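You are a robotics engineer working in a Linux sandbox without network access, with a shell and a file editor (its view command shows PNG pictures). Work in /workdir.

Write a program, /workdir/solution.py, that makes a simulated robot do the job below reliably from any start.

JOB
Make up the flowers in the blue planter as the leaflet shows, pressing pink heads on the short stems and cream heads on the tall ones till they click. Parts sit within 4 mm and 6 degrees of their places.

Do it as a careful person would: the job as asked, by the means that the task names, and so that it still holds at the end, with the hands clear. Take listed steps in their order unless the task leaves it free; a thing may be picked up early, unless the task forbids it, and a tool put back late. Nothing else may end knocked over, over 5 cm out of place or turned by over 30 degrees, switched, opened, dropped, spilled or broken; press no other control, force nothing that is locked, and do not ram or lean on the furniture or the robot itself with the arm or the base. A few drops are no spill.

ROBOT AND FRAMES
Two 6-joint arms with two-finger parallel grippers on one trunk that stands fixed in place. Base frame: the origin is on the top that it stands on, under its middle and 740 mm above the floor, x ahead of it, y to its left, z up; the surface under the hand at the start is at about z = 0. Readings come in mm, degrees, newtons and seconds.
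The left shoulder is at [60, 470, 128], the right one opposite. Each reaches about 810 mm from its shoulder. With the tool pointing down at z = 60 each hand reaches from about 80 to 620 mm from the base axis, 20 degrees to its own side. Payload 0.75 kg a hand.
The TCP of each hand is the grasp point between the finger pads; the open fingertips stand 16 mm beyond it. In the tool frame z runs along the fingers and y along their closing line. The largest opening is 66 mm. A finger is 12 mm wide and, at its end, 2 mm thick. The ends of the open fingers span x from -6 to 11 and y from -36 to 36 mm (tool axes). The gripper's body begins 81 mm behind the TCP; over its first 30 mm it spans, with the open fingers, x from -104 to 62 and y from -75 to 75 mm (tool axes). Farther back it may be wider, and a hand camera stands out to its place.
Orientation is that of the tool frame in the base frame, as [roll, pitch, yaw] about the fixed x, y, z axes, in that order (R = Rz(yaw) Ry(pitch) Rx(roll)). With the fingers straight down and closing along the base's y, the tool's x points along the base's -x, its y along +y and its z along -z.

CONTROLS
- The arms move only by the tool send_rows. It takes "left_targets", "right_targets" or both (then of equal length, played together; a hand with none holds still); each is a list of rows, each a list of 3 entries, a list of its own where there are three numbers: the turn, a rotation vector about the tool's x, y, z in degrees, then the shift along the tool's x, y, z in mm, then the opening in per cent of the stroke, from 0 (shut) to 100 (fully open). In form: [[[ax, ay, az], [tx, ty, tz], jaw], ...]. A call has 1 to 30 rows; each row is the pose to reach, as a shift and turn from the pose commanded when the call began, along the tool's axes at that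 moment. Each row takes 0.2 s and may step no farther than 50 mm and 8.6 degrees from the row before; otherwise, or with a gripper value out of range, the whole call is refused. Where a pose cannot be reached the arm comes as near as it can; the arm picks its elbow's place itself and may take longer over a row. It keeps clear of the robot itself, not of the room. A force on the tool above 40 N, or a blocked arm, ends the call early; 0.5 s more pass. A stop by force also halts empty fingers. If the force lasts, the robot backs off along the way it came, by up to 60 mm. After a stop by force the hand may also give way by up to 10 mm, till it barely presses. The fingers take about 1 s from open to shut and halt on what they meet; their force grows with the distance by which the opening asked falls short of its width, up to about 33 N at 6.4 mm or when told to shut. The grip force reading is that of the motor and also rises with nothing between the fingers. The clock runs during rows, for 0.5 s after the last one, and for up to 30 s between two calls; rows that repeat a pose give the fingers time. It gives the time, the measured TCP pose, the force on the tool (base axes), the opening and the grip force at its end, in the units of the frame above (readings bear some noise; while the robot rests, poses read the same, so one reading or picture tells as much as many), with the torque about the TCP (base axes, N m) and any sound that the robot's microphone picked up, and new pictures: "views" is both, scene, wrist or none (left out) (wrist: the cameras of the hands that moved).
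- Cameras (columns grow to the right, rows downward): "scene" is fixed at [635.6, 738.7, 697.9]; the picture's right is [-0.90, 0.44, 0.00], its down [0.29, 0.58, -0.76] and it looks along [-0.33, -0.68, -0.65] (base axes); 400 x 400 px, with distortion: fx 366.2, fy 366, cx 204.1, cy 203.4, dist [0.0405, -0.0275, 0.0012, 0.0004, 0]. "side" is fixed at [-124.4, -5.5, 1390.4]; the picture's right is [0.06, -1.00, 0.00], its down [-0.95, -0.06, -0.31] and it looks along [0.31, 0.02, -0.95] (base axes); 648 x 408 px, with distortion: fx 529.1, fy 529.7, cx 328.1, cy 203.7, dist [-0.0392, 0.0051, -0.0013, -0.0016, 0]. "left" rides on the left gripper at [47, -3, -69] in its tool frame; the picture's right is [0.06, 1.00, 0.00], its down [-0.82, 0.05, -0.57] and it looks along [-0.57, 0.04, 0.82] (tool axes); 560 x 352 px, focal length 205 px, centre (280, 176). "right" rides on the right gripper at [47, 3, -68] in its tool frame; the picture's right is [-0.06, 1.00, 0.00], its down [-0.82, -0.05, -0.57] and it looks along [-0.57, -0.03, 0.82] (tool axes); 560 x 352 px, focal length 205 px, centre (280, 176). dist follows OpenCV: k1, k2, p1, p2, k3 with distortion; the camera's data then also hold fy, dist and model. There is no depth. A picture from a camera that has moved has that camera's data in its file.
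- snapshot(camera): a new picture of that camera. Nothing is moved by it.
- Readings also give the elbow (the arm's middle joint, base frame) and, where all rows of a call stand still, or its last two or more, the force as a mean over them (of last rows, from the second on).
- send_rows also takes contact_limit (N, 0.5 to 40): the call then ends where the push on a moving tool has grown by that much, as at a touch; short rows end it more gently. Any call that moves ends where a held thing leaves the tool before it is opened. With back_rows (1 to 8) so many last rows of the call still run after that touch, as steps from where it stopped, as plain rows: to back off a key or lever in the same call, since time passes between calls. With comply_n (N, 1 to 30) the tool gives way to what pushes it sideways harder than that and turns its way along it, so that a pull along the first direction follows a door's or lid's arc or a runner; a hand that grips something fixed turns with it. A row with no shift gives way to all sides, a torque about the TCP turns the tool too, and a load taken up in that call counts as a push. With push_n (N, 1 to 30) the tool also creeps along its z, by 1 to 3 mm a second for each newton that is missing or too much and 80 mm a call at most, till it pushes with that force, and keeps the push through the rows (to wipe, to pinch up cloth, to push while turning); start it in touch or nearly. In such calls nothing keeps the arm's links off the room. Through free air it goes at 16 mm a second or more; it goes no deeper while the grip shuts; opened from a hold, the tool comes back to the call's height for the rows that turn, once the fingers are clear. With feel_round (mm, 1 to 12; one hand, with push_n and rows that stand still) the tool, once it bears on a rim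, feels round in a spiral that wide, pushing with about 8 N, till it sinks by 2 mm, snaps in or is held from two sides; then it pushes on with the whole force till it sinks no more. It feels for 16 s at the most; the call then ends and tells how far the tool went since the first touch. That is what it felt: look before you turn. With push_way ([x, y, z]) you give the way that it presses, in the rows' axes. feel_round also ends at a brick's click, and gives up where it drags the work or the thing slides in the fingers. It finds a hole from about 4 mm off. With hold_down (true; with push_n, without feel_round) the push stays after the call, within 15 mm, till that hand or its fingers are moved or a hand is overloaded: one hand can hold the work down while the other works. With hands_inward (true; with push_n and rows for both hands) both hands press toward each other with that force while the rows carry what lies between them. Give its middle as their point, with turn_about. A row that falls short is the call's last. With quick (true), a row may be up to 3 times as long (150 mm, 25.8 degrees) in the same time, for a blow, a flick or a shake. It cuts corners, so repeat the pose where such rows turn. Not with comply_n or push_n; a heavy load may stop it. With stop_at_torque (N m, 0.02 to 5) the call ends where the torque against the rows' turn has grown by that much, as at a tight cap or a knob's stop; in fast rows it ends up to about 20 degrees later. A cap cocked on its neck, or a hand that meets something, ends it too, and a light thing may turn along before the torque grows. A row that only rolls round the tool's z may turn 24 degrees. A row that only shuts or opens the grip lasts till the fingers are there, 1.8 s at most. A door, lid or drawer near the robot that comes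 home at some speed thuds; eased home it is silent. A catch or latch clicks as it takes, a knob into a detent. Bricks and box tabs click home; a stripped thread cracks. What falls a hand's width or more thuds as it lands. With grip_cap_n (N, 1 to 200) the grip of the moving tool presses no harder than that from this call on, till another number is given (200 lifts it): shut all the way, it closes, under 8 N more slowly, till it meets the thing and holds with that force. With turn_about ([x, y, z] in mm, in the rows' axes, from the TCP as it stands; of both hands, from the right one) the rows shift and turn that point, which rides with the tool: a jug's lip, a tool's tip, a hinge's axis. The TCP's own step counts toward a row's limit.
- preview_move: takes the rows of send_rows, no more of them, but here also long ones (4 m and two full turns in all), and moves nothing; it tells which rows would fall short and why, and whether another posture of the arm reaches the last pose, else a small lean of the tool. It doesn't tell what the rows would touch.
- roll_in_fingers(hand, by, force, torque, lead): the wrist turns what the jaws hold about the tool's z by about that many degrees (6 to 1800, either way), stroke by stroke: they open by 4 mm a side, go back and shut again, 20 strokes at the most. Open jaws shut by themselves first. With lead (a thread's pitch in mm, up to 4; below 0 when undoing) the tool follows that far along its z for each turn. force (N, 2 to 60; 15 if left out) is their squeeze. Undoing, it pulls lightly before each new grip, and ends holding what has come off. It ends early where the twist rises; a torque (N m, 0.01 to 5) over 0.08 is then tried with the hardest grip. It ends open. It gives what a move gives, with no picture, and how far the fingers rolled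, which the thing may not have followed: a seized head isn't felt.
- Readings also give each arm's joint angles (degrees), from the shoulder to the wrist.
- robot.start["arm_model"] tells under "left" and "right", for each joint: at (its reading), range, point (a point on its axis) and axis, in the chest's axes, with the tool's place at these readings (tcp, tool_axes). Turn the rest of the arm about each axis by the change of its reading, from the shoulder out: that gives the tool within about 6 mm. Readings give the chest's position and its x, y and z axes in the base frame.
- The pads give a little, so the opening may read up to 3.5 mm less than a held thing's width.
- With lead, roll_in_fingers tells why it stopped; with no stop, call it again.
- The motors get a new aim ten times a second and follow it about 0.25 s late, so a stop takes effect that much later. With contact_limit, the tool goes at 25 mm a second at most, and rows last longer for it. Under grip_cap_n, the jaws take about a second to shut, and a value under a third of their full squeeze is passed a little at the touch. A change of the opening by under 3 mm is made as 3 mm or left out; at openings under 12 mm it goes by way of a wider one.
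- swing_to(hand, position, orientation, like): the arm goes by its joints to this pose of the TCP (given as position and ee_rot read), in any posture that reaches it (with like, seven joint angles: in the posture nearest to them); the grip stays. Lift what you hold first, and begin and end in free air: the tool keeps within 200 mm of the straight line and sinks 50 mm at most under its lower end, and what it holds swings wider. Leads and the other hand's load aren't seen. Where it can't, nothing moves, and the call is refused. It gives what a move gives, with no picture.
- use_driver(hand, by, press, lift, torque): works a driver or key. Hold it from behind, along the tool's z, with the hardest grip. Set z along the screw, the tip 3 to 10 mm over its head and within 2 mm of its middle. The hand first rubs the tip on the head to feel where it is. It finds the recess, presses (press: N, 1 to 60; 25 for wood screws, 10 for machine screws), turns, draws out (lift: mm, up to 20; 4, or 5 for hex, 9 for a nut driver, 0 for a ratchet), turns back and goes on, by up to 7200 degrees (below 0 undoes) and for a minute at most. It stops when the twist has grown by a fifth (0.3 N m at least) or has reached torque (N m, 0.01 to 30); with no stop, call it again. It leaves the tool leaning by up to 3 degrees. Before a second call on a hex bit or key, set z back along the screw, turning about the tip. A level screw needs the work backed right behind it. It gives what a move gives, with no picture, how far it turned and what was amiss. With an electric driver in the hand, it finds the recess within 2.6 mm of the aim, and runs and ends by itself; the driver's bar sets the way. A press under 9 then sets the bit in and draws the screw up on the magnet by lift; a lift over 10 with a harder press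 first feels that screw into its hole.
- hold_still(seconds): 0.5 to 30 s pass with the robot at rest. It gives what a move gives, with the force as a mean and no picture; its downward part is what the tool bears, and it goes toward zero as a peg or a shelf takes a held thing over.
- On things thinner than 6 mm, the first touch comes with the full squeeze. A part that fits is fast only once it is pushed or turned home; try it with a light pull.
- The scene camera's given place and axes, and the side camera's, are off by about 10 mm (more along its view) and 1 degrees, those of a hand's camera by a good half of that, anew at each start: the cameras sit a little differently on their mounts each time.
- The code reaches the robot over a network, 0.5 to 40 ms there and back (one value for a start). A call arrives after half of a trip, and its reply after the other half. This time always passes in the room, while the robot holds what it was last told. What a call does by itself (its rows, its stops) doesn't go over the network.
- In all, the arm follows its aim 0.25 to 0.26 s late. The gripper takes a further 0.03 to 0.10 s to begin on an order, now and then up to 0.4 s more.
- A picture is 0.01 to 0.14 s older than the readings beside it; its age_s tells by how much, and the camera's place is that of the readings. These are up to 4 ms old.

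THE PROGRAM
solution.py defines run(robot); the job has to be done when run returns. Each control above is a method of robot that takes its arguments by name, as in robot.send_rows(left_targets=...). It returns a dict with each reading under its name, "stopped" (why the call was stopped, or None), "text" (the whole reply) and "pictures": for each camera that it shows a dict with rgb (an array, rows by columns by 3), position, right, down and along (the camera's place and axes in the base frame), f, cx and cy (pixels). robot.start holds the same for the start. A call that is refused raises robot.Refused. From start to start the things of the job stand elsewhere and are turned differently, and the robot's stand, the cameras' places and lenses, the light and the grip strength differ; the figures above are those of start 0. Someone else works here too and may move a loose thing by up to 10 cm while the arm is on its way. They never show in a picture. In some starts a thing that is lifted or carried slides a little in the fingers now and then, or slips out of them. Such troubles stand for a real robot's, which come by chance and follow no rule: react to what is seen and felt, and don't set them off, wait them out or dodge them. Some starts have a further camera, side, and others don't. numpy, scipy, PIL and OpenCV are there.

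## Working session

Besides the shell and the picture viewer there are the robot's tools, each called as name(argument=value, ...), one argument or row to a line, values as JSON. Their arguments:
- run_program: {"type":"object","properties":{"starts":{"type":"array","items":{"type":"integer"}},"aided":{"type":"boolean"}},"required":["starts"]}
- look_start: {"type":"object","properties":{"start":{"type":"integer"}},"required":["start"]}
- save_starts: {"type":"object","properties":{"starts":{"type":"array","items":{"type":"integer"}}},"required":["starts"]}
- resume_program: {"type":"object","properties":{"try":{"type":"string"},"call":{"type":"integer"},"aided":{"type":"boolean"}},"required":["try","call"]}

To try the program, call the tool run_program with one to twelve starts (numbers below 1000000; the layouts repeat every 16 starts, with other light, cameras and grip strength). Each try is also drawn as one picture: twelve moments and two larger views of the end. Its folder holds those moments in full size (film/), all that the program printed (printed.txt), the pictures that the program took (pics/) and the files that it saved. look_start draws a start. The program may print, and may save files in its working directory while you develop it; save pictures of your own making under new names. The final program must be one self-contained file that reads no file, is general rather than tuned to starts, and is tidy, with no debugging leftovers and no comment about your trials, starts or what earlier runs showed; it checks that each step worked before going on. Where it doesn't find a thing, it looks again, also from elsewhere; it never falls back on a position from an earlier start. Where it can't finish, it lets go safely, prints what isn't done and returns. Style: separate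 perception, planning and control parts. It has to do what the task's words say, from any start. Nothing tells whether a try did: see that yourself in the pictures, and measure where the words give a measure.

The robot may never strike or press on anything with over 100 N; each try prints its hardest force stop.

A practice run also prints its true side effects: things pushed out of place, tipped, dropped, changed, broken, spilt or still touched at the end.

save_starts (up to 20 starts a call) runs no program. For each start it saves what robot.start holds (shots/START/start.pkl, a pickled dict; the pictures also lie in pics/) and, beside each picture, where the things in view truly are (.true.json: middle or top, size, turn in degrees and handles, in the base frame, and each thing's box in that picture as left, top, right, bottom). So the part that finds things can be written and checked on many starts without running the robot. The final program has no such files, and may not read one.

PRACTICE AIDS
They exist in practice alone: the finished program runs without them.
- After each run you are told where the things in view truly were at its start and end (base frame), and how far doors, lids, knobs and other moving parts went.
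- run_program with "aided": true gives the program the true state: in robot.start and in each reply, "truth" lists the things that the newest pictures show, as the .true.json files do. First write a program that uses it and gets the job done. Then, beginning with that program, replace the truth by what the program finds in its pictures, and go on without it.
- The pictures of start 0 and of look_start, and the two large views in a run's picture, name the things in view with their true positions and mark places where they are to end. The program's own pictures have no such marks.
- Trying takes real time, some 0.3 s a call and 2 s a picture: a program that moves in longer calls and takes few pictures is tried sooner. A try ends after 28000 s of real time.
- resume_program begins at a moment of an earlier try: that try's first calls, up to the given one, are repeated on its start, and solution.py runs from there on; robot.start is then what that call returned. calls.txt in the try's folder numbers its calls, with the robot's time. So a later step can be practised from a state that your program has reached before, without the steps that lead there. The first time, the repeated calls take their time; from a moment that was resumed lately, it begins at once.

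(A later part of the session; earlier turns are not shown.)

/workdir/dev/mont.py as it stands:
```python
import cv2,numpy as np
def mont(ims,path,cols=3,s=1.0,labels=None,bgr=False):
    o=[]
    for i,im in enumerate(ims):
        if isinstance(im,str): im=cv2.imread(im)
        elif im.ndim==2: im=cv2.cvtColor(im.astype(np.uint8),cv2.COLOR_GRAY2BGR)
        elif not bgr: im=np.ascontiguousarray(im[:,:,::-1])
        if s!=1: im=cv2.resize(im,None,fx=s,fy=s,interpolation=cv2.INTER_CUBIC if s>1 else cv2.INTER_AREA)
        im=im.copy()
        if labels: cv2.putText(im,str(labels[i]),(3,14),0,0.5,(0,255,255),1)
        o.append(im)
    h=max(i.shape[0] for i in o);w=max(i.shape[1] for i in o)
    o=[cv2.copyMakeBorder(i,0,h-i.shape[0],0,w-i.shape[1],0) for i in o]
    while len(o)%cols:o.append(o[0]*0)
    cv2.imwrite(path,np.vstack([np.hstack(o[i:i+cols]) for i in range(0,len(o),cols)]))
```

```bash
cd /workdir; cat src/a_geom.py src/b_parts.py
```

```text
import itertools

import cv2
import numpy as np
from scipy import ndimage
from scipy.optimize import least_squares
from scipy.spatial.transform import Rotation

# ======================================================================================
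# Geometry and kinematics (mm, radians; a pose is a 4 x 4 matrix)
# ======================================================================================

DEG = np.pi / 180
EX, EY, UP = np.eye(3)
SIDE = {'left': 1.0, 'right': -1.0}
OTHER = {'left': 'right', 'right': 'left'}
JOINT_LOW = np.array([-170, -100, 27, -171, -102, -171]) * DEG
JOINT_HIGH = np.array([170, 67, 170, 171, 123, 171]) * DEG
ELBOW_OFFSET, LINK, WRIST_TO_TCP = 60.0, 300.0, 200.0
FULL_OPENING = 66.0


def norm(v):
    return np.linalg.norm(v, axis=-1)


def unit(v):
    v = np.asarray(v, float)
    return v / np.maximum(norm(v), 1e-12)[..., None]


def axis_turn(axis, angle):
    """Rotation matrices about a base axis (0, 1 or 2), for one angle or an array of them."""
    angle = np.asarray(angle, float)
    out = np.zeros(angle.shape + (3, 3))
    i, j = (axis + 1) % 3, (axis + 2) % 3
    out[..., axis, axis] = 1
    out[..., i, i] = out[..., j, j] = np.cos(angle)
    out[..., j, i] = np.sin(angle)
    out[..., i, j] = -out[..., j, i]
    return out


def turn(rotvec):
    return Rotation.from_rotvec(rotvec).as_matrix()


def turn_vector(matrix):
    return Rotation.from_matrix(matrix).as_rotvec()


def turn_between(a, b):
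    """The shortest rotation that takes direction a to direction b."""
    a, b = unit(a), unit(b)
    axis = np.cross(a, b)
    return turn(unit(axis) * np.arctan2(norm(axis), a @ b))


def pose(position=(0, 0, 0), rotation=np.eye(3)):
    position, rotation = np.asarray(position, float), np.asarray(rotation, float)
    out = np.zeros(np.broadcast_shapes(position.shape[:-1], rotation.shape[:-2]) + (4, 4))
    out[..., :3, :3], out[..., :3, 3], out[..., 3, 3] = rotation, position, 1
    return out


def inverse(t):
    back = np.swapaxes(t[..., :3, :3], -1, -2)
    return pose(-(back @ t[..., :3, 3:])[..., 0], back)


def carry(t, points):
    """Points given in the frame t, as seen from the frame that t is given in."""
    points = np.asarray(points, float)
    if points.ndim == 1:
        return t[..., :3, :3] @ points + t[..., :3, 3]
    return points @ np.swapaxes(t[..., :3, :3], -1, -2) + t[..., None, :3, 3]


def shifted(t, by):
    out = t.copy()
    out[..., :3, 3] += by
    return out


def pose_gap(a, b):
    return norm(a[:3, 3] - b[:3, 3]), norm(turn_vector(a[:3, :3].T @ b[:3, :3]))


def pose_line(a, b, step, turn_step=6 * DEG):
    """Poses along the straight way from a (left out) to b."""
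    far, angle = pose_gap(a, b)
    count = max(1, int(np.ceil(max(far / step, angle / turn_step))))
    share = np.arange(1, count + 1)[:, None] / count
    spin = turn_vector(a[:3, :3].T @ b[:3, :3])
    return pose(a[:3, 3] + share * (b[:3, 3] - a[:3, 3]), a[:3, :3] @ turn(share * spin))


def heading(angle):
    angle = np.asarray(angle, float)
    return np.stack([np.cos(angle), np.sin(angle), 0 * angle], -1)


def bearing(v):
    return np.arctan2(v[..., 1], v[..., 0])


def wrap(angle, period=2 * np.pi):
    return (angle + period / 2) % period - period / 2


def tool_axes(azimuth, tilt, roll=0.0):
    """Fingers leaning by tilt from straight down toward azimuth; at roll 0 the camera is under them."""
    return axis_turn(2, azimuth) @ axis_turn(1, np.pi - np.asarray(tilt)) @ axis_turn(2, roll)


def upright_frame(position, axis):
    return pose(position, turn_between(UP, axis))


def segment_distance(points, a, b):
    along = b - a
    share = np.clip((points - a) @ along / max(along @ along, 1e-9), 0, 1)
    return norm(points - a - share[..., None] * along)


def shoulder(hand):
    return np.array([60.0, 470.0 * SIDE[hand], 128.0])


def arm_frames(hand, q):
    """The frames of the upper arm (at the shoulder), the forearm (at the elbow), the wrist and the tool."""
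    q = np.asarray(q, float)
    upper = axis_turn(2, q[..., 0]) @ axis_turn(1, q[..., 1])
    fore = upper @ axis_turn(1, q[..., 2])
    rolled = fore @ axis_turn(2, q[..., 3])
    tool = rolled @ axis_turn(1, q[..., 4]) @ axis_turn(2, q[..., 5])
    elbow = shoulder(hand) + upper @ np.array([ELBOW_OFFSET, 0, LINK])
    wrist = elbow + LINK * fore[..., 2]
    return (pose(shoulder(hand), upper), pose(elbow, fore), pose(wrist, rolled),
            pose(wrist + WRIST_TO_TCP * tool[..., 2], tool))


def forward(hand, q):
    return arm_frames(hand, q)[3]


def joints_for(hand, t, flip=False):
    """Joint angles for tool poses, with the wrist bent either way; the arm is stretched toward what is too far."""
    to_wrist = t[..., :3, 3] - WRIST_TO_TCP * t[..., :3, 2] - shoulder(hand)
    far, upper, skew = norm(to_wrist), np.hypot(ELBOW_OFFSET, LINK), np.arctan2(ELBOW_OFFSET, LINK)
    bend = np.arccos(np.clip((far ** 2 - upper ** 2 - LINK ** 2) / (2 * upper * LINK), -1, 1))
    lean = (np.arctan2(norm(to_wrist[..., :2]), to_wrist[..., 2])
            - np.arctan2(LINK * np.sin(bend), upper + LINK * np.cos(bend)))
    azimuth = bearing(to_wrist)
    rest = np.swapaxes(axis_turn(2, azimuth) @ axis_turn(1, lean + bend), -1, -2) @ t[..., :3, :3]
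    sign = np.where(flip, -1.0, 1.0)
    return np.stack([azimuth, lean - skew, bend + skew,
                     np.arctan2(sign * rest[..., 1, 2], sign * rest[..., 0, 2]),
                     sign * np.arccos(np.clip(rest[..., 2, 2], -1, 1)),
                     np.arctan2(sign * rest[..., 2, 1], -sign * rest[..., 2, 0])], -1)


def read_pose(reply, hand):
    return pose(reply[hand + '_position'], Rotation.from_euler('xyz', reply[hand + '_ee_rot'], True).as_matrix())


def read_joints(reply, hand):
    """The joint angles; they are worked out from the pose where possible, as that is read more finely."""
    mirror = -SIDE[hand]
    coarse = np.array(reply[hand + '_joint angles'])[[0, 1, 3, 4, 5, 6]] * DEG * [mirror, 1, 1, mirror, 1, mirror]
    fine = joints_for(hand, read_pose(reply, hand), coarse[4] < 0)
    return fine if np.abs(fine - coarse).max() < 2 * DEG else coarse


# Cross-sections of a finger: z, lowest x, highest x, and its two faces' distances from the pad.
FINGER = np.array([[13.5, -3, 9, 0, 3], [9, -4, 9, 0, 4], [4, -5, 10, 0, 5.5], [-2, -7, 11, 0, 8],
                   [-9, -10, 12, 0, 11], [-17, -13, 14, 1, 15], [-27, -17, 17, 1, 20],
                   [-39, -21, 22, 2, 25], [-53, -27, 28, 3, 30], [-67, -24, 24, 3, 32]])
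# Balls (x, y, z, radius) that cover the gripper's body, the forearm and the upper arm.
PALM = np.array([[x, y, -90, 19] for x in (-6, 7) for y in range(-60, 61, 20)]
                + [[-24, 0, -98, 21], [32, 0, -90, 14], [50, 0, -84, 15], [-92, 3, -120, 34], [-55, 0, -122, 25],
                   [-22, 0, -122, 24], [0, 0, -130, 24], [0, 0, -162, 31], [0, 0, -200, 44]], float)
FOREARM = np.array([[0, 0, z, 40] for z in range(0, 280, 38)], float)
UPPER_ARM = np.array([[0, 0, z, 42] for z in range(60, 301, 40)] + [[45, 0, 300, 48]], float)


def finger_balls(opening):
    balls = []
    for z, low, high, inner, outer in FINGER:
        radius = (outer - inner) / 2
        for x in np.linspace(low + radius, high - radius, 3 if z > -20 else 2 + (z < -45)):
            balls += [[x, side * (opening / 2 + inner + radius), z, radius * 1.12] for side in (-1, 1)]
    return np.array(balls)


class ArmModel:
    """An arm as it truly is: it differs from its readings by joint zeros, its camera's seat and its footing."""

    SPREAD = np.r_[np.array([1.2, 0.4, 0.5, 3.2, 1.8, 3.0]) * DEG,
                   [5.0] * 3, [0.7 * DEG] * 3, [2.0] * 3, [0.3 * DEG] * 2]

    def __init__(self, hand, start):
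        picture = start['pictures'][hand]
        camera = pose(picture['position'], np.array([picture['right'], picture['down'], picture['along']]).T)
        self.hand, self.given_mount = hand, inverse(read_pose(start, hand)) @ camera
        self.table_colour = np.ones(3)
        self.set_errors(0 * self.SPREAD)

    def set_errors(self, errors):
        self.zeros, lean = errors[:6], turn(np.r_[errors[15:], 0])
        self.footing = pose(errors[12:15] + shoulder(self.hand) - lean @ shoulder(self.hand), lean)
        self.mount = pose(self.given_mount[:3, 3] + errors[6:9], turn(errors[9:12]) @ self.given_mount[:3, :3])

    def tool(self, q):
        return self.footing @ forward(self.hand, q + self.zeros)

    def joints(self, t, flip):
        """The readings at which the tool has these poses; NaN where out of reach."""
        q = wrap(joints_for(self.hand, inverse(self.footing) @ t, flip) - self.zeros)
        return np.where(np.all((q > JOINT_LOW) & (q < JOINT_HIGH), -1)[..., None], q, np.nan)

    def balls(self, q, opening, load=np.zeros((0, 4))):
        """Centres and radii of balls that cover the arm: fingers first, the load (tool frame) last."""
        upper, fore, _, tool = arm_frames(self.hand, q + self.zeros)
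        groups = ((tool, finger_balls(opening)), (tool, PALM), (fore, FOREARM), (upper, UPPER_ARM), (tool, load))
        return (np.concatenate([carry(self.footing @ frame, balls[:, :3]) for frame, balls in groups], -2),
                np.concatenate([balls[:, 3] for _, balls in groups]))
from a_geom import *
# ======================================================================================
# The parts. Each one's frame has its origin at the foot and its z toward the top.
# ======================================================================================

PLANTER_SIZE = np.array([272.0, 74.0, 44.0])
BLOCK_SIZE = np.array([256.0, 58.0, 50.0])
PLANTER_FLOOR = 8.0
FRONT_HOLES = np.array([[x, -16.0, 0] for x in range(-105, 106, 35)])
BACK_HOLES = np.array([[x, 16.0, 0] for x in range(-105, 106, 70)])
HOLES = np.vstack([FRONT_HOLES, BACK_HOLES])
LENGTH = {'sprig': 122.0, 'short stem': 134.0, 'tall stem': 181.0, 'pink head': 40.0, 'cream head': 40.0}
STEM_RADIUS, PEG_LENGTH, BARE_STALK = 3.5, 10.0, 66.0
BOWL_HEIGHT, BOWL_RADIUS = 26.0, 21.0


class Piece:
    """A convex piece of a part. Its colour names what sets its outline off; a mark is seen only from above."""

    def __init__(self, corners, colour, mark=False):
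        self.corners, self.colour, self.mark = np.array(corners, float), colour, mark


def lathe(profile, colour, mark=False, at=(0, 0, 0)):
    """A round piece, from (height, radius) pairs."""
    ring = heading(np.arange(20) * np.pi / 10)
    return Piece(np.vstack([at + z * UP + radius * ring for z, radius in profile]), colour, mark)


def slab(size, profile, rounding, colour):
    """A box with round upright edges, from (height, inset) pairs."""
    arcs = [(np.sign(heading(start + 45 * DEG)), heading(start + np.linspace(0, 90, 4) * DEG))
            for start in np.arange(4) * 90 * DEG]
    return Piece(np.vstack([corner * (size / 2 - rounding) + (rounding - inset) * arc + z * UP
                            for z, inset in profile for corner, arc in arcs]), colour)


def stem_shape(length):
    return [lathe([(0, 2.8), (1.5, STEM_RADIUS), (length - PEG_LENGTH, STEM_RADIUS)], 'green'),
            lathe([(length - PEG_LENGTH, 2.2), (length - 1, 2.2), (length, 1.5)], 'green')]


def head_shape(colour):
    return [lathe([(0, 7), (11, 7)], 'green'), lathe([(37.5, 3.3)], 'yellow', True),
            lathe([(12, 12), (16, 17.2), (21, 20.4), (BOWL_HEIGHT, BOWL_RADIUS), (33, 18.5), (38, 12)], colour)]


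SHAPES = {
    'planter': [slab(PLANTER_SIZE, [(0, 2), (2, 0), (39.5, 0), (41.5, 2)], 8, 'blue')],
    'block': [slab(BLOCK_SIZE, [(0, 0), (49, 0), (50, 1)], 1.5, 'oak')]
    + [lathe([(BLOCK_SIZE[2], 3.3)], 'dark', True, hole) for hole in HOLES],
    'sprig': [lathe([(0, 2.8), (1.5, STEM_RADIUS), (BARE_STALK + 10, STEM_RADIUS)], 'green'),
              lathe([(BARE_STALK, 4), (88, 21), (108, 21), (122, 8)], None)],
    'short stem': stem_shape(LENGTH['short stem']),
    'tall stem': stem_shape(LENGTH['tall stem']),
    'pink head': head_shape('pink'),
    'cream head': head_shape(None),
}
```

```bash
cd /workdir; cat src/c_calib.py src/d_fit.py
```

```text
from b_parts import *
# ======================================================================================
# Perception: cameras and their calibration
# ======================================================================================


class View:
    """A picture of a hand camera with the readings that go with it."""

    def __init__(self, model, reply):
        picture = reply['pictures'][model.hand]
        self.model, self.hand, self.opening = model, model.hand, reply[model.hand + '_width']
        self.joints = {hand: read_joints(reply, hand) for hand in SIDE}
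        self.rgb = np.ascontiguousarray(picture['rgb'])
        self.focal = float(picture['f'])
        self.centre = np.array([picture['cx'], picture['cy']], float) - 0.5
        self.height, self.width = self.rgb.shape[:2]
        self.cache = {}
        self.update()

    def update(self):
        self.tool = self.model.tool(self.joints[self.hand])
        self.camera = self.tool @ self.model.mount

    @property
    def eye(self):
        return self.camera[:3, 3]

    def project(self, points):
        """Pixels and depths of points in the base frame."""
        local = (np.asarray(points, float) - self.eye) @ self.camera[:3, :3]
        depth = local[..., 2]
        return self.centre + self.focal * local[..., :2] / np.maximum(depth, 1e-3)[..., None], depth

    def local_rays(self, pixels):
        flat = (np.asarray(pixels, float) - self.centre) / self.focal
        return np.concatenate([flat, np.ones_like(flat[..., :1])], -1)

    def rays(self, pixels):
        return unit(self.local_rays(pixels) @ self.camera[:3, :3].T)

    def on_level(self, pixels, z):
        """Where the pixels' rays meet the level z; far away if they point upward."""
        rays = self.rays(pixels)
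        return self.eye + rays * ((z - self.eye[2]) / np.minimum(rays[..., 2], -1e-3))[..., None]


def meet(eyes, rays):
    """The point nearest to several rays."""
    across = np.eye(3) - rays[..., :, None] * rays[..., None, :]
    return np.linalg.solve(across.sum(-3) + 1e-9 * np.eye(3), (across @ eyes[..., None]).sum(-3))[..., 0]


def features(view):
    if 'features' not in view.cache:
        grey = cv2.cvtColor(view.rgb, cv2.COLOR_RGB2GRAY)
        sift = cv2.SIFT_create(nfeatures=900, contrastThreshold=0.012, enable_precise_upscale=True)
        points, words = sift.detectAndCompute(grey, None)
        if words is None:
            points, words = [], np.zeros((0, 128), np.float32)
        pixels = np.array([p.pt for p in points]).reshape(-1, 2)
        view.cache['features'] = pixels, np.sqrt(words / np.maximum(words.sum(1, keepdims=True), 1))
    return view.cache['features']


def match(a, b):
    """Index pairs of features that are each other's clear best match."""
    (pixels_a, words_a), (pixels_b, words_b) = features(a), features(b)
    if min(len(words_a), len(words_b)) < 3:
        return np.zeros((0, 2), int)
    alike = words_a @ words_b.T
    best = alike.argmax(1)
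    apart = 1 - np.partition(alike, -2, axis=1)[:, -2:]
    good = (apart[:, 1] < 0.62 * apart[:, 0]) & (alike.argmax(0)[best] == np.arange(len(best)))
    on_fingers = (a.hand == b.hand) & (norm(pixels_a - pixels_b[best]) < 6)
    return np.c_[np.arange(len(best)), best][good & ~on_fingers]


class Calibration:
    """Fits both arms' errors so that features seen in several pictures agree on where they are."""

    def __init__(self, models, views):
        self.models, self.views = models, views
        self.spread = np.tile(ArmModel.SPREAD, len(models))
        counts = [len(features(v)[0]) for v in views]
        first = np.r_[0, np.cumsum(counts)]
        self.owner = np.repeat(np.arange(len(views)), counts)
        self.local = np.vstack([v.local_rays(features(v)[0]) for v in views])
        self.pairs = np.vstack([match(views[i], views[j]) + first[[i, j]]
                                for i, j in itertools.combinations(range(len(views)), 2)])
        self.points, self.miss = np.zeros((0, 3)), np.inf

    def cameras(self, x):
        for model, errors in zip(self.models, np.split(x * self.spread, len(self.models))):
            model.set_errors(errors)
        for view in self.views:
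            view.update()
        return np.array([v.camera for v in self.views])

    def nudged_cameras(self, x):
        nudged = [self.cameras(x + step) for step in 1e-3 * np.eye(len(x))]
        return nudged, self.cameras(x)

    def pair_misses(self, cameras):
        """How many pixels each matched pair lies off its epipolar plane."""
        rays = unit(np.einsum('nij,nj->ni', cameras[self.owner, :3, :3], self.local))
        a, b = self.pairs.T
        base = unit(cameras[self.owner[a], :3, 3] - cameras[self.owner[b], :3, 3])
        plane_a, plane_b = np.cross(base, rays[a]), np.cross(base, rays[b])
        return self.views[0].focal * (plane_a * rays[b]).sum(1) / np.hypot(norm(plane_a), norm(plane_b) + 0.02)

    def fit_pairs(self):
        x = np.zeros(len(self.spread))
        for scale in (10, 8, 5, 3, 2, 1.2, 0.8, 0.6):
            nudged, cameras = self.nudged_cameras(x)
            miss = self.pair_misses(cameras)
            slope = np.stack([(self.pair_misses(c) - miss) / 1e-3 for c in nudged], 1)
            weight = 1 / (1 + (miss / scale) ** 2) ** 2 / (2 * scale) ** 2
            x -= np.linalg.solve(slope.T @ (slope * weight[:, None]) + np.eye(len(x)), slope.T @ (weight * miss) + x)
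        return x, np.abs(self.pair_misses(self.cameras(x))) < 1.0

    def tracks(self, good, cameras):
        """Chains the good pairs into tracks; gives their features, each one's track, and the points."""
        links = self.pairs[good]
        label = np.arange(len(self.owner))
        for _ in range(8):
            low = label[links].min(1)
            np.minimum.at(label, links[:, 0], low)
            np.minimum.at(label, links[:, 1], low)
        seen, track, points = [], [], []
        for name in np.flatnonzero(np.bincount(label) >= 3):
            members = np.flatnonzero(label == name)
            at = cameras[self.owner[members]]
            rays = unit(np.einsum('nij,nj->ni', at[:, :3, :3], self.local[members]))
            point = meet(at[:, :3, 3], rays)
            toward = point - at[:, :3, 3]
            near = (norm(unit(toward) - rays) < 0.012) & (norm(toward) > 60) & (norm(toward) < 1200)
            if near.sum() >= 3 and (rays[near] @ rays[near].T).min() < np.cos(10 * DEG):
                seen += list(members[near])
                track += [len(points)] * near.sum()
                points.append(point)
        return np.array(seen, int), np.array(track, int), np.array(points)

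    def fit(self):
        """Runs the fit; true if enough features agree."""
        x, good = self.fit_pairs()
        seen, track, points = self.tracks(good, self.cameras(x))
        if len(points) < 60:
            return False

        def misses(cameras, places):
            at = cameras[self.owner[seen]]
            local = np.einsum('nji,nj->ni', at[:, :3, :3], places[track] - at[:, :3, 3])
            return self.views[0].focal * (local[:, :2] / local[:, 2:] - self.local[seen, :2])

        for _ in range(5):
            nudged, cameras = self.nudged_cameras(x)
            miss = misses(cameras, points)
            weight = (1 / np.sqrt(1 + (norm(miss) / 0.5) ** 2) / 0.8)[:, None, None]
            by_x = weight * np.stack([(misses(c, points) - miss) / 1e-3 for c in nudged], -1)
            by_point = weight * np.stack([(misses(cameras, points + 0.01 * e) - miss) / 0.01 for e in np.eye(3)], -1)
            pulled = weight * miss[..., None]
            own = np.zeros((len(points), 3, 4 + len(x)))
            np.add.at(own, track, np.swapaxes(by_point, 1, 2) @ np.concatenate([by_point, pulled, by_x], -1))
            solved = np.linalg.solve(own[..., :3] + 1e-6 * np.eye(3), own[..., 3:])
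            flat = by_x.reshape(-1, len(x))
            taken = np.einsum('nki,nkj->ij', own[..., 4:], solved)
            step = -np.linalg.solve(flat.T @ flat - taken[:, 1:] + np.eye(len(x)),
                                    flat.T @ pulled.ravel() - taken[:, 0] + x)
            x += step
            points -= solved[..., 0] + solved[..., 1:] @ step
        miss = norm(misses(self.cameras(x), points))
        self.points = points[np.bincount(track, miss) / np.bincount(track) < 0.7]
        self.miss = float(np.median(miss))
        return self.miss < 1.0
from c_calib import *
# ======================================================================================
# Perception: colours, and fitting a part's outline to pictures
# ======================================================================================


def ramp(value, low, high):
    return np.clip((value - low) / (high - low), 0, 1)


def sample(image, pixels):
    """The image's values at a table of pixels; zero outside it."""
    return cv2.remap(image, pixels.astype(np.float32), None, cv2.INTER_LINEAR)


def clear_mask(view):
    """One where the camera sees past its own fingers, else zero."""
    if 'clear' not in view.cache:
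        mask = np.ones((view.height, view.width), np.uint8)
        for side in (-1, 1):
            cuts = [[[x, side * (view.opening / 2 + y), z] for x in (low, high) for y in (inner, outer)]
                    for z, low, high, inner, outer in np.vstack([[16.5, -3, 9, 0, 2], FINGER])]
            pixels = view.project(carry(view.tool, cuts))[0].astype(np.int32)
            for pair in zip(pixels, pixels[1:]):
                cv2.fillConvexPoly(mask, cv2.convexHull(np.vstack(pair)), 0)
        view.cache['clear'] = cv2.erode(mask, np.ones((3, 3), np.uint8), borderValue=0).astype(np.float32)
    return view.cache['clear']


def measure_table_colour(views):
    """The median colour of the work area, which is mostly bare table, in one camera's pictures."""
    spots = np.stack(np.meshgrid(np.arange(0, 520, 13), np.arange(-520, 520, 13), 0), -1)[:, :, 0]
    seen = []
    for view in views:
        pixels = view.project(spots)[0]
        seen.append(sample(view.rgb, pixels)[sample(clear_mask(view), pixels) == 1])
    return np.maximum(np.median(np.vstack(seen), 0), 1)


def tints(view):
    """Brightness, greenness and coolness of each pixel, all relative to the table."""
    if 'tints' not in view.cache:
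        smooth = cv2.GaussianBlur(view.rgb.astype(np.float32), (0, 0), 0.6)
        red, green, blue = cv2.split(np.log(smooth / view.model.table_colour.astype(np.float32) + 0.06))
        view.cache['tints'] = green, 1.45 * green - red - 0.45 * blue, blue - 0.55 * green - 0.45 * red
    return view.cache['tints']


COLOURS = {
    'green': lambda light, green, cool: np.clip(green / 0.4, -0.1, 1.3),
    'stalk': lambda light, green, cool: ramp(green, 0.1, 0.25) * ramp(-cool, -0.06, 0.02),
    'leaf': lambda light, green, cool: ramp(green, 0.08, 0.15) * ramp(cool, -0.02, 0.05),
    'yellow': lambda light, green, cool: ramp(green, 0.08, 0.2) * np.minimum(np.exp(light), 1.3),
    'pink': lambda light, green, cool: ramp(-green, 0.08, 0.4),
    'blue': lambda light, green, cool: ramp(cool, 0.2, 0.4) * ramp(light, -1.6, -1.2),
    'oak': lambda light, green, cool: ramp(-cool, 0.04, 0.16) * ramp(-green, -0.2, -0.1),
    'dark': lambda light, green, cool: ramp(cv2.dilate(light, np.ones((9, 9))) - light, 0.15, 1.0),
}


def colour_map(view, colour):
    if colour not in view.cache:
        view.cache[colour] = COLOURS[colour](*tints(view))
    return view.cache[colour]


def outline(view, frame, shape, above=-np.inf, spacing=2.0):
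    """For each coloured piece: points of its visible outline, their pixels and outward normals."""
    hulls = []
    for piece in shape:
        corners = carry(frame, piece.corners)
        pixels, depth = view.project(corners)
        facing = unit(view.eye - corners.mean(0)) @ frame[:3, 2]
        if depth.min() > 15 and (facing > 0.35 or not piece.mark):
            order = cv2.convexHull(pixels.astype(np.float32), returnPoints=False)[:, 0]
            sides = pixels[np.roll(order, -1)] - pixels[order]
            hulls.append((piece, corners[order], pixels[order], depth[order], sides,
                          unit(sides)[:, ::-1] * [1, -1], norm(corners.mean(0) - view.eye)))
    for piece, corners, pixels, depth, sides, normals, distance in hulls:
        if piece.colour is None:
            continue
        reached = np.r_[0, np.cumsum(norm(sides))]
        at = np.linspace(0, reached[-1], int(np.clip(reached[-1] / spacing, 8, 160)), endpoint=False) + 1e-3
        k = np.searchsorted(reached[1:-1], at)
        share = ((at - reached[k]) / norm(sides)[k])[:, None]
        spots, after = pixels[k] + share * sides[k], (k + 1) % len(pixels)
        share = share / (share + (1 - share) * (depth[after] / depth[k])[:, None])
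        points = corners[k] + share * (corners[after] - corners[k])
        shown = (sample(clear_mask(view), spots[None])[0] == 1) & (points[:, 2] > above)
        for other, _, its_pixels, _, _, its_normals, its_distance in hulls:
            hides = other.colour in (piece.colour, None) or its_distance < distance or other.colour == 'green'
            if hides and other is not piece and not other.mark and not piece.mark:
                shown &= ((spots[:, None] - its_pixels) * its_normals).sum(2).max(1) > 1
        if shown.any():
            yield piece, points[shown], spots[shown], normals[k][shown]


def find_edges(view, colour, pixels, normals, reach):
    """How far along each normal the colour ends, and how clearly (0 to 1)."""
    steps = np.arange(-np.ceil(reach) - 2, np.ceil(reach) + 2.1, 0.5)
    line = pixels[:, None] + steps[:, None] * normals[:, None]
    amount, clear = sample(colour_map(view, colour), line), sample(clear_mask(view), line)
    drop = np.clip(amount[:, :-6] - amount[:, 6:], 0, 1) * (clear[:, :-6] * clear[:, 6:] == 1)
    rgb = sample(view.rgb, line).astype(float)
    change, steps = norm(rgb[:, 4:-2] - rgb[:, 2:-4]), steps[3:-3]
    best = (drop * np.sqrt(change) / (1 + (steps / reach) ** 2)).argmax(1)
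    near = (np.abs(steps - steps[best, None]) < 1.1) * (change ** 3 + 1e-6)
    return near @ steps / near.sum(1), ramp(drop[np.arange(len(best)), best], 0.15, 0.5)


class Fit:
    """A part's frame, fitted so that its outline lies on the edges in the pictures.

    spread tells how far it may shift (mm) and turn (degrees) about the pivot, along the given axes.
    With a carrier (a function of the view) the frame is one relative to what that gives.
    Only what lies above the given level counts.
    """

    def __init__(self, shape, frame, views, spread, pivot=(0, 0, 0), axes=np.eye(3), carrier=None, above=-np.inf):
        self.shape, self.views, self.carrier = shape, views, carrier or (lambda view: np.eye(4))
        self.first, self.axes, self.pivot, self.above = frame, axes, carry(frame, pivot), above
        self.spread = np.array(spread, float) * [1, 1, 1, DEG, DEG, DEG]
        self.frame, self.moved = frame, np.zeros(6)
        self.agreement, self.count, self.doubt = 0.0, 0, np.diag(self.spread ** 2)

    def run(self, reach=6.0):
        """Edges are first sought within reach (mm), then ever nearer."""
        while True:
            self.step(reach)
            if reach < 0.8:
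                return self
            reach *= 0.55

    def step(self, reach):
        rows, misses, weights, hits = [], [], [], []
        for view in self.views:
            base = self.carrier(view)
            axes, pivot = base[:3, :3] @ self.axes, carry(base, self.pivot + self.axes @ self.moved[:3])
            for piece, points, pixels, normals in outline(view, base @ self.frame, self.shape, self.above):
                depth = view.project(points)[1]
                span = np.clip(reach * view.focal / depth.mean(), 1.5, 30)
                miss, clearness = find_edges(view, piece.colour, pixels, normals, span)
                away = -(normals * (pixels - view.centre)).sum(1)
                slope = np.c_[view.focal * normals, away] / depth[:, None] @ view.camera[:3, :3].T
                rows.append(np.c_[slope @ axes, np.cross(points - pivot, slope) @ axes] * self.spread)
                misses.append(miss)
                weights.append(clearness / (1 + (1.6 * miss / span) ** 2) ** 2 / (0.7 * span) ** 2)
                hits.append(clearness * (np.abs(miss) < 1.5))
        if not rows:
            return
        rows, misses, weights, hits = map(np.concatenate, (rows, misses, weights, hits))
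        firmness = rows.T @ (rows * weights[:, None]) + np.eye(6)
        self.moved += self.spread * np.linalg.solve(firmness, rows.T @ (weights * misses) - self.moved / self.spread)
        spin = turn(self.axes @ self.moved[3:])
        self.frame = pose(self.pivot + self.axes @ self.moved[:3] - spin @ self.pivot, spin) @ self.first
        self.agreement, self.count = hits.mean(), hits.sum()
        self.doubt = np.linalg.inv(firmness) * np.outer(self.spread, self.spread)
```

```bash
cd /workdir; cat src/h_arm.py dev/xq.py dev/tools.py; cat runs/018_start0/solution.py 2>/dev/null || ls runs/018_start0
```

```text
from d_fit import *
# ======================================================================================
# Control: one arm
# ======================================================================================

ROW_SHIFT, ROW_TURN, ROWS_PER_CALL = 47.0, 8.3 * DEG, 30


def dead_band(hand, q):
    """The middle and the half width of the lead that each joint's aim needs before the joint moves."""
    _, _, wrist, tool = arm_frames(hand, q)
    reach = (0.6 * wrist[:3, 3] + 0.4 * tool[:3, 3] - shoulder(hand)) @ heading(q[0])
    return (np.array([0, -0.1 - 0.003 * reach, -0.2, 0, -0.05, 0]) * DEG,
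            np.array([0.1, 0.1 + 0.0019 * abs(reach), 0.35, 0.2, 0.25, 0.2]) * DEG)


def row_cost(a, b):
    far, angle = pose_gap(a, b)
    return max(far / ROW_SHIFT, angle / ROW_TURN)


class Arm:
    """Moves an arm along paths given in joint readings, leading its soft joints by what they lag."""

    def __init__(self, link, model):
        self.link, self.model, self.hand = link, model, model.hand
        self.jaw = 100.0 if self.opening > 60 else 0.0
        self.aim, self.trust_lead = None, False

    @property
    def q(self):
        return read_joints(self.link.reply, self.hand)

    @property
    def tool(self):
        return self.model.tool(self.q)

    @property
    def opening(self):
        return self.link.reply[self.hand + '_width']

    def take_up_aim(self):
        """Commands the pose at which the arm rests, so that the command is known again."""
        self.aim, self.trust_lead = self.q + dead_band(self.hand, self.q)[0], False
        target = forward(self.hand, self.aim)
        self.link.call('swing_to', hand=self.hand, position=target[:3, 3].tolist(),
                       orientation=Rotation.from_matrix(target[:3, :3]).as_euler('xyz', True).tolist())

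    def aims_for(self, path):
        last = self.q
        middle, half = dead_band(self.hand, last)
        lead = self.aim - last - middle
        side = np.clip(lead / half, -1, 1)
        extra, aims = (lead - side * half) * self.trust_lead, []
        for q in path:
            side = np.clip(side + (q - last) / (0.05 * DEG), -1, 1)
            extra = extra * np.exp(-np.abs(q - last).max() / (60 * DEG))
            middle, half = dead_band(self.hand, q)
            aims.append(q + middle + side * half + extra)
            last = q
        return aims

    def send(self, aims, **options):
        """Sends joint aims as rows; false if the robot cut them short."""
        steps = []
        for before, after in zip([self.aim] + aims, aims):
            count = max(1, int(np.ceil(row_cost(forward(self.hand, before), forward(self.hand, after)))))
            steps += list(np.linspace(before, after, count + 1)[1:])
        for first in range(0, len(steps), ROWS_PER_CALL):
            part = np.array(steps[first:first + ROWS_PER_CALL])
            rows = [[(turn_vector(row[:3, :3]) / DEG).tolist(), row[:3, 3].tolist(), self.jaw]
                    for row in inverse(forward(self.hand, self.aim)) @ forward(self.hand, part)]
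            reply = self.link.call('send_rows', **{self.hand + '_targets': rows}, **options)
            self.aim = part[-1]
            if reply['stopped'] or any('out of reach' in key for key in reply):
                self.aim = None
                return False
        return True

    def follow(self, path, **options):
        """One row for each of the path's postures."""
        if self.aim is None:
            self.take_up_aim()
        done = self.send(self.aims_for(path), **options)
        self.trust_lead = True
        return done

    def travel(self, corners, pace=0.85):
        """Goes through the postures on straight joint lines, easing in and out."""
        corners = [self.q] + list(corners)
        fine = np.vstack([corners[0]] + [np.linspace(a, b, 25)[1:] for a, b in zip(corners, corners[1:])])
        tools = forward(self.hand, fine)
        costs = [max(row_cost(tools[i], tools[i + 1]), np.abs(fine[i + 1] - fine[i]).max() / (10 * DEG))
                 for i in range(len(fine) - 1)]
        reached = np.r_[0, np.cumsum(costs)]
        count = int(np.ceil(reached[-1] / pace)) + 2
        speed = np.minimum(1, 0.35 * np.minimum(np.arange(1, count + 1), np.arange(count, 0, -1)))
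        at = np.cumsum(speed) / speed.sum() * reached[-1]
        return self.follow(np.stack([np.interp(at, reached, joint) for joint in fine.T], 1))

    def go_straight(self, target, step=12.0, **options):
        """Moves the tool on a straight line by step mm a row; false if that can't be done."""
        path = self.model.joints(pose_line(self.tool, target, step), self.q[4] < 0)
        if not np.all(np.abs(np.diff(np.vstack([self.q, path]), axis=0)) < 30 * DEG):
            return False
        return self.follow(path, **options)

    def grip(self, opening):
        """Sets the fingers to an opening in mm; 0 shuts them with full force."""
        if self.aim is None:
            self.take_up_aim()
        self.jaw = float(np.clip(100 * opening / FULL_OPENING, 0, 100))
        self.send([self.aim] * 3)

    def push_down(self, force, rows=3, **options):
        """Lets the tool creep downward until it presses with the force; gives the robot's reply."""
        if self.aim is None:
            self.take_up_aim()
        way = forward(self.hand, self.aim)[:3, :3].T @ -UP
        self.send([self.aim] * rows, push_n=force, push_way=way.tolist(), **options)
        self.aim = None
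        return self.link.reply

    def look(self):
        return View(self.model, self.link.picture(self.hand))


class Link:
    """The robot, with its latest readings."""

    def __init__(self, robot):
        self.robot, self.reply = robot, robot.start

    def call(self, name, **arguments):
        self.reply = getattr(self.robot, name)(**arguments)
        return self.reply

    def picture(self, camera):
        self.reply = {**self.reply, **self.robot.snapshot(camera=camera)}
        return self.reply
"""experiment helpers on top of the real modules"""
import sys; sys.path.insert(0,'/workdir/dev')
from tools import *
SKIP=('stops so far','stopped in','left_','right_','chest','text','truth','pictures','clock','arm_model')
class Rec:
    """records all replies"""
    def __init__(s,robot):
        s.r=robot; s.start=robot.start; s.Refused=robot.Refused; s.log=[dict(robot.start,tag='start')]; s.f=open('out.txt','w'); s.tag=''
    def p(s,*a): print(len(s.log)-1,*a,file=s.f,flush=True)
    def __getattr__(s,name):
        def f(**k):
            r=getattr(s.r,name)(**k); s.log.append(dict(s.log[-1],**r) if name=='snapshot' else dict(r)); s.log[-1]['tag']=s.tag
            ex={k:v for k,v in r.items() if not k.startswith(SKIP) and 'allow' not in k and v}
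            if ex: s.p('   !',name,ex)
            return r
        return f
    def save(s): pickle.dump(s.log,open('log.pkl','wb'))
    def truth(s,*names):
        t=s.snapshot(camera='side')['truth']; t=t['things'] if isinstance(t,dict) else t
        for a in t:
            if any(n in a['name'] for n in names) and a['centre'][0]<300: s.p('     T',a['name'],a['centre'],a['yaw'],a['tilt'],a['foot_top_z'])
def aim(eye,target,up=(0,0,-1),off=14):
    d=unit(np.array(target,float)-eye); x=np.array(up,float); x=unit(x-d*(x@d))
    R=np.array([x,np.cross(d,x),d]).T@axis_turn(1,off*DEG)
    return pose(np.array(eye,float)-R@[47,0,-68],R)
def goto(a,T):
    Q=[q for f in (False,True) if np.isfinite(q:=a.model.joints(T,f)).all()]
    a.travel([min(Q,key=lambda q:norm(q-a.q))])
def jac(h,q):
    T=forward(h,q); J=np.zeros((6,6))
    for j in range(6):
        U=forward(h,q+1e-5*np.eye(6)[j]); J[:3,j]=(U[:3,3]-T[:3,3])/1e-5/1000; J[3:,j]=turn_vector(U[:3,:3]@T[:3,:3].T)/1e-5
    return J
def nudge(a,d,n=1,hold=0):
    a.send([joints_for(a.hand,shifted(forward(a.hand,a.aim),np.array(d)*min(k,n)/n),a.aim[4]<0) for k in range(1,n+1+hold)])
import sys,pickle,time,json,glob; sys.path.insert(0,'/workdir/src'); sys.path.insert(0,'/workdir/dev')
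import importlib,os
for _m in sorted(os.listdir('/workdir/src')):
    if _m.endswith('.py'): exec(f'from {_m[:-3]} import *')
from mont import mont
np.set_printoptions(linewidth=200,suppress=True,precision=2)
def old_views(run,E=None,tag=''):
    L=pickle.load(open(f'/workdir/runs/{run}/log.pkl','rb')); E=E or {h:ArmModel(h,L[0]) for h in SIDE}; V=[]
    for l in L[1:]:
        for h,p in l.get('pictures',{}).items():
            if h in SIDE and l['tag'].startswith(tag):
                v=View(E[h],l); v.l=l; v.tag=l['tag']; V.append(v)
    return E,V
def open_mask0(v):
    dark=(cv2.blur(v.rgb.max(2),(3,3))<70).astype(np.uint8); dark[:120]=0
    dark=cv2.morphologyEx(dark,cv2.MORPH_OPEN,np.ones((5,5),np.uint8))
    return cv2.dilate(dark,np.ones((3,3),np.uint8))==0
def ortho(v,origin,ex,ey,w,h,res=0.25):
    """picture resampled on a plane: origin at the centre, ex right, ey up"""
    a=(np.arange(int(w/res))+.5)*res-w/2;b=h/2-(np.arange(int(h/res))+.5)*res
    P=np.array(origin,float)+a[None,:,None]*np.array(ex,float)+b[:,None,None]*np.array(ey,float)
    uv,d=v.project(P); uv[d<1]=-9
    return cv2.remap(v.rgb,uv[...,0].astype(np.float32),uv[...,1].astype(np.float32),cv2.INTER_CUBIC)
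def grid(im,w,h,res,step=10,x0=0,y0=0):
    im=im.copy();o=im.copy()
    for x in np.arange(np.ceil((x0-w/2)/step)*step,x0+w/2,step):
        c=int(round((x-x0+w/2)/res-.5));cv2.line(o,(c,0),(c,im.shape[0]),(255,255,255),1);cv2.putText(im,'%d'%x,(c+1,im.shape[0]-3),0,.35,(255,255,0),1)
    for y in np.arange(np.ceil((y0-h/2)/step)*step,y0+h/2,step):
        c=int(round((h/2-(y-y0))/res-.5));cv2.line(o,(0,c),(im.shape[1],c),(255,255,255),1);cv2.putText(im,'%d'%y,(1,c-2),0,.35,(255,255,0),1)
    return cv2.addWeighted(im,.7,o,.3,0)
def survey_run(s): return f'01{5 if s<8 else 6}_start{s}'
def all_truth(L):
    T={}
    for l in L:
        t=l.get('truth') or []
        for a in (t['things'] if isinstance(t,dict) else t): T[(a['name'],tuple(a['centre']))]=a
    return list(T.values())
def true_axis(a): return np.sin(a['tilt']*DEG)*heading((a['yaw']-90)*DEG)+np.cos(a['tilt']*DEG)*UP
def load_survey(s):
    E,P=pickle.load(open(f'/workdir/runs/{survey_run(s)}/cal.pkl','rb'))
    L=pickle.load(open(f'/workdir/runs/{survey_run(s)}/log.pkl','rb'))
    V=old_views(survey_run(s),E,'survey')[1]
    for h in SIDE: E[h].table_colour=measure_table_colour([v for v in V if v.hand==h])
    return E,V,all_truth(L[:20]),P
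def level_warp(v,im,z,res=2,x0=-120,x1=860,y0=-720,y1=720):
    xs=np.arange(x1,x0,-res);ys=np.arange(y1,y0,-res)
    P=np.stack(np.broadcast_arrays(xs[:,None],ys[None],z),-1); uv,d=v.project(P); uv[d<1]=-9
    return cv2.remap(im,uv[...,0].astype(np.float32),uv[...,1].astype(np.float32),cv2.INTER_LINEAR,borderValue=[np.nan]*4)

def overlay(v,frame,shape,zoom=5,pad=10,size=None,edges=True):
    o=list(outline(v,frame,shape)); 
    c=v.project(carry(frame,np.vstack([p.corners for p in shape])))[0]
    lo=np.clip(c.min(0)-pad,0,[550,342]).astype(int); hi=np.clip(c.max(0)+pad,lo+8,[560,352]).astype(int)
    if size: zoom=size/max(hi-lo)
    im=np.clip(v.rgb[lo[1]:hi[1],lo[0]:hi[0]]*(170/v.model.table_colour),0,255).astype(np.uint8)
    im=cv2.resize(im,None,fx=zoom,fy=zoom,interpolation=cv2.INTER_CUBIC)
    for piece,P,px,n in o:
        m,w=find_edges(v,piece.colour,px,n,1.5)
        for p,nn,mm,ww in zip(px,n,m,w):
            cv2.circle(im,tuple(((p-lo+.5)*zoom).astype(int)),1,(255,255,0) if ww>.5 else (255,0,0),-1)
    return im
def true_frame(a,O=np.zeros(3)):
    c=np.array(a['centre'])+O; n=a['name']
    if 'planter' in n or 'block' in n: return pose(c-UP*a['size'][2]/2,axis_turn(2,a['yaw']*DEG))
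    ax=true_axis(a); return upright_frame(c-ax*a['size'][2]/2,ax)
def kind_of(a):
    n=a['name']
    for k,w in (('planter','planter'),('block','block'),('sprig','sprig'),('short stem','short'),('tall stem','tall'),('pink head','pink'),('cream head','cream')):
        if w in n: return k
import sys; sys.path.insert(0,'/workdir/dev')
from xq import *
def run(robot):
    x=Rec(robot)
    try: go(x)
    finally: x.save()
def go(x):
    E=pickle.load(open('/workdir/runs/015_start0/cal.pkl','rb'))[0]; link=Link(x)
    L,R=Arm(link,E['left']),Arm(link,E['right']); O=np.array([3,-2,1.5])
    def err(T,tag): x.p(tag,L.tool[:3,3]-T[:3,3],turn_vector(L.tool[:3,:3]@T[:3,:3].T)/DEG,'F',link.reply.get('left_mean force',link.reply['left_force']),'w',L.opening,link.reply['clock'])
    top=np.array([197,31,142])+O
    R.go_straight(shifted(R.tool,[0,-30,80])); L.go_straight(shifted(L.tool,[0,60,120]))
    R.jaw=L.jaw=100; goto(R,aim(top+[110,-110,10],top+[0,0,-5]))
    base=np.array([176.4,298.7,1.5])
    T=pose(base+[0,0,26],tool_axes(-90*DEG,15*DEG)); T=T@pose([-3,0,-4])
    goto(L,shifted(T,[0,0,110])); err(shifted(T,[0,0,110]),'pre'); L.go_straight(shifted(T,[0,0,15])); err(shifted(T,[0,0,15]),'15')
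    L.go_straight(T,5); err(T,'at'); L.go_straight(T); err(T,'at')
    x.tag='at'; f=Fit(SHAPES['pink head'],pose(base),[L.look()],[3,3,1,.1,.1,.1]).run(5); x.p('head',f.frame[:3,3],f.agreement)
    L.grip(0); err(T,'shut'); held=inverse(L.tool)@f.frame
    U=shifted(T,[0,0,200]); L.go_straight(shifted(T,[0,0,20]),7); err(shifted(T,[0,0,20]),'up'); L.go_straight(U,20); err(U,'up')
    Rg=tool_axes(-72*DEG,15*DEG); held[:3,:3]=turn_between(UP,held[:3,2])
    stem=pose(top-134*UP); carrier=lambda v:E['left'].tool(v.joints['left'])
    def target(gap):
        RR=turn_between(Rg@held[:3,2],UP)@Rg
        return pose(carry(stem,[0,0,134])+gap*UP-RR@held[:3,3],RR)
    goto(L,target(60)); L.go_straight(target(20),8); err(target(20),'20')
    def measure(tag,reach):
        nonlocal held,stem
        x.tag=tag; V=[L.look(),R.look()]; t=time.process_time()
        a=Fit(SHAPES['pink head'],held,V,[2,2,2,4,4,.1],pivot=[0,0,26],axes=held[:3,:3],carrier=carrier).run(reach)
        b=Fit(SHAPES['short stem'],stem,V,[1,1,2,2,2,.1],pivot=[0,0,30],above=62).run(reach)
        held,stem=a.frame,b.frame
        x.p(tag,'held',held[:3,3],held[:3,2],round(a.agreement,2),'peg',carry(stem,[0,0,134]),round(b.agreement,2),'socket-peg',carry(L.tool@held,[0,0,0])-carry(stem,[0,0,134]),round(time.process_time()-t,2))
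        mont([overlay(v,F,S,size=380) for v in V for F,S in ((carrier(v)@held,SHAPES['pink head']),(stem,SHAPES['short stem'][1:]))],f'm_{tag}.png',4)
    measure('m20',6)
    for g in (14,10,7): L.go_straight(target(g),3); err(target(g),g)
    measure('m7',3)
    for g in (5,3.5,2): L.go_straight(target(g),3); err(target(g),g)
    measure('m2',2)
    for g in (0,-2,-4,-7,-10): L.go_straight(target(g),3); err(target(0),g); measure(f'm{g}',2)
    x.truth('pink','short')
    for f in (8,12,16,20,25,30):
        r=L.push_down(f,10); err(target(0),f'push {f}'); x.truth('pink','short')
        if 'click' in r['text']: x.p(r['text']); break
    measure('end',3)
    L.go_straight(shifted(L.tool,[0,0,15]),4); x.truth('pink','short'); L.go_straight(shifted(L.tool,[0,0,-14]),4)
    L.grip(60); L.go_straight(shifted(L.tool,[0,0,60]),8); x.truth('pink','short'); x.tag='done'; L.look(); R.look()
```

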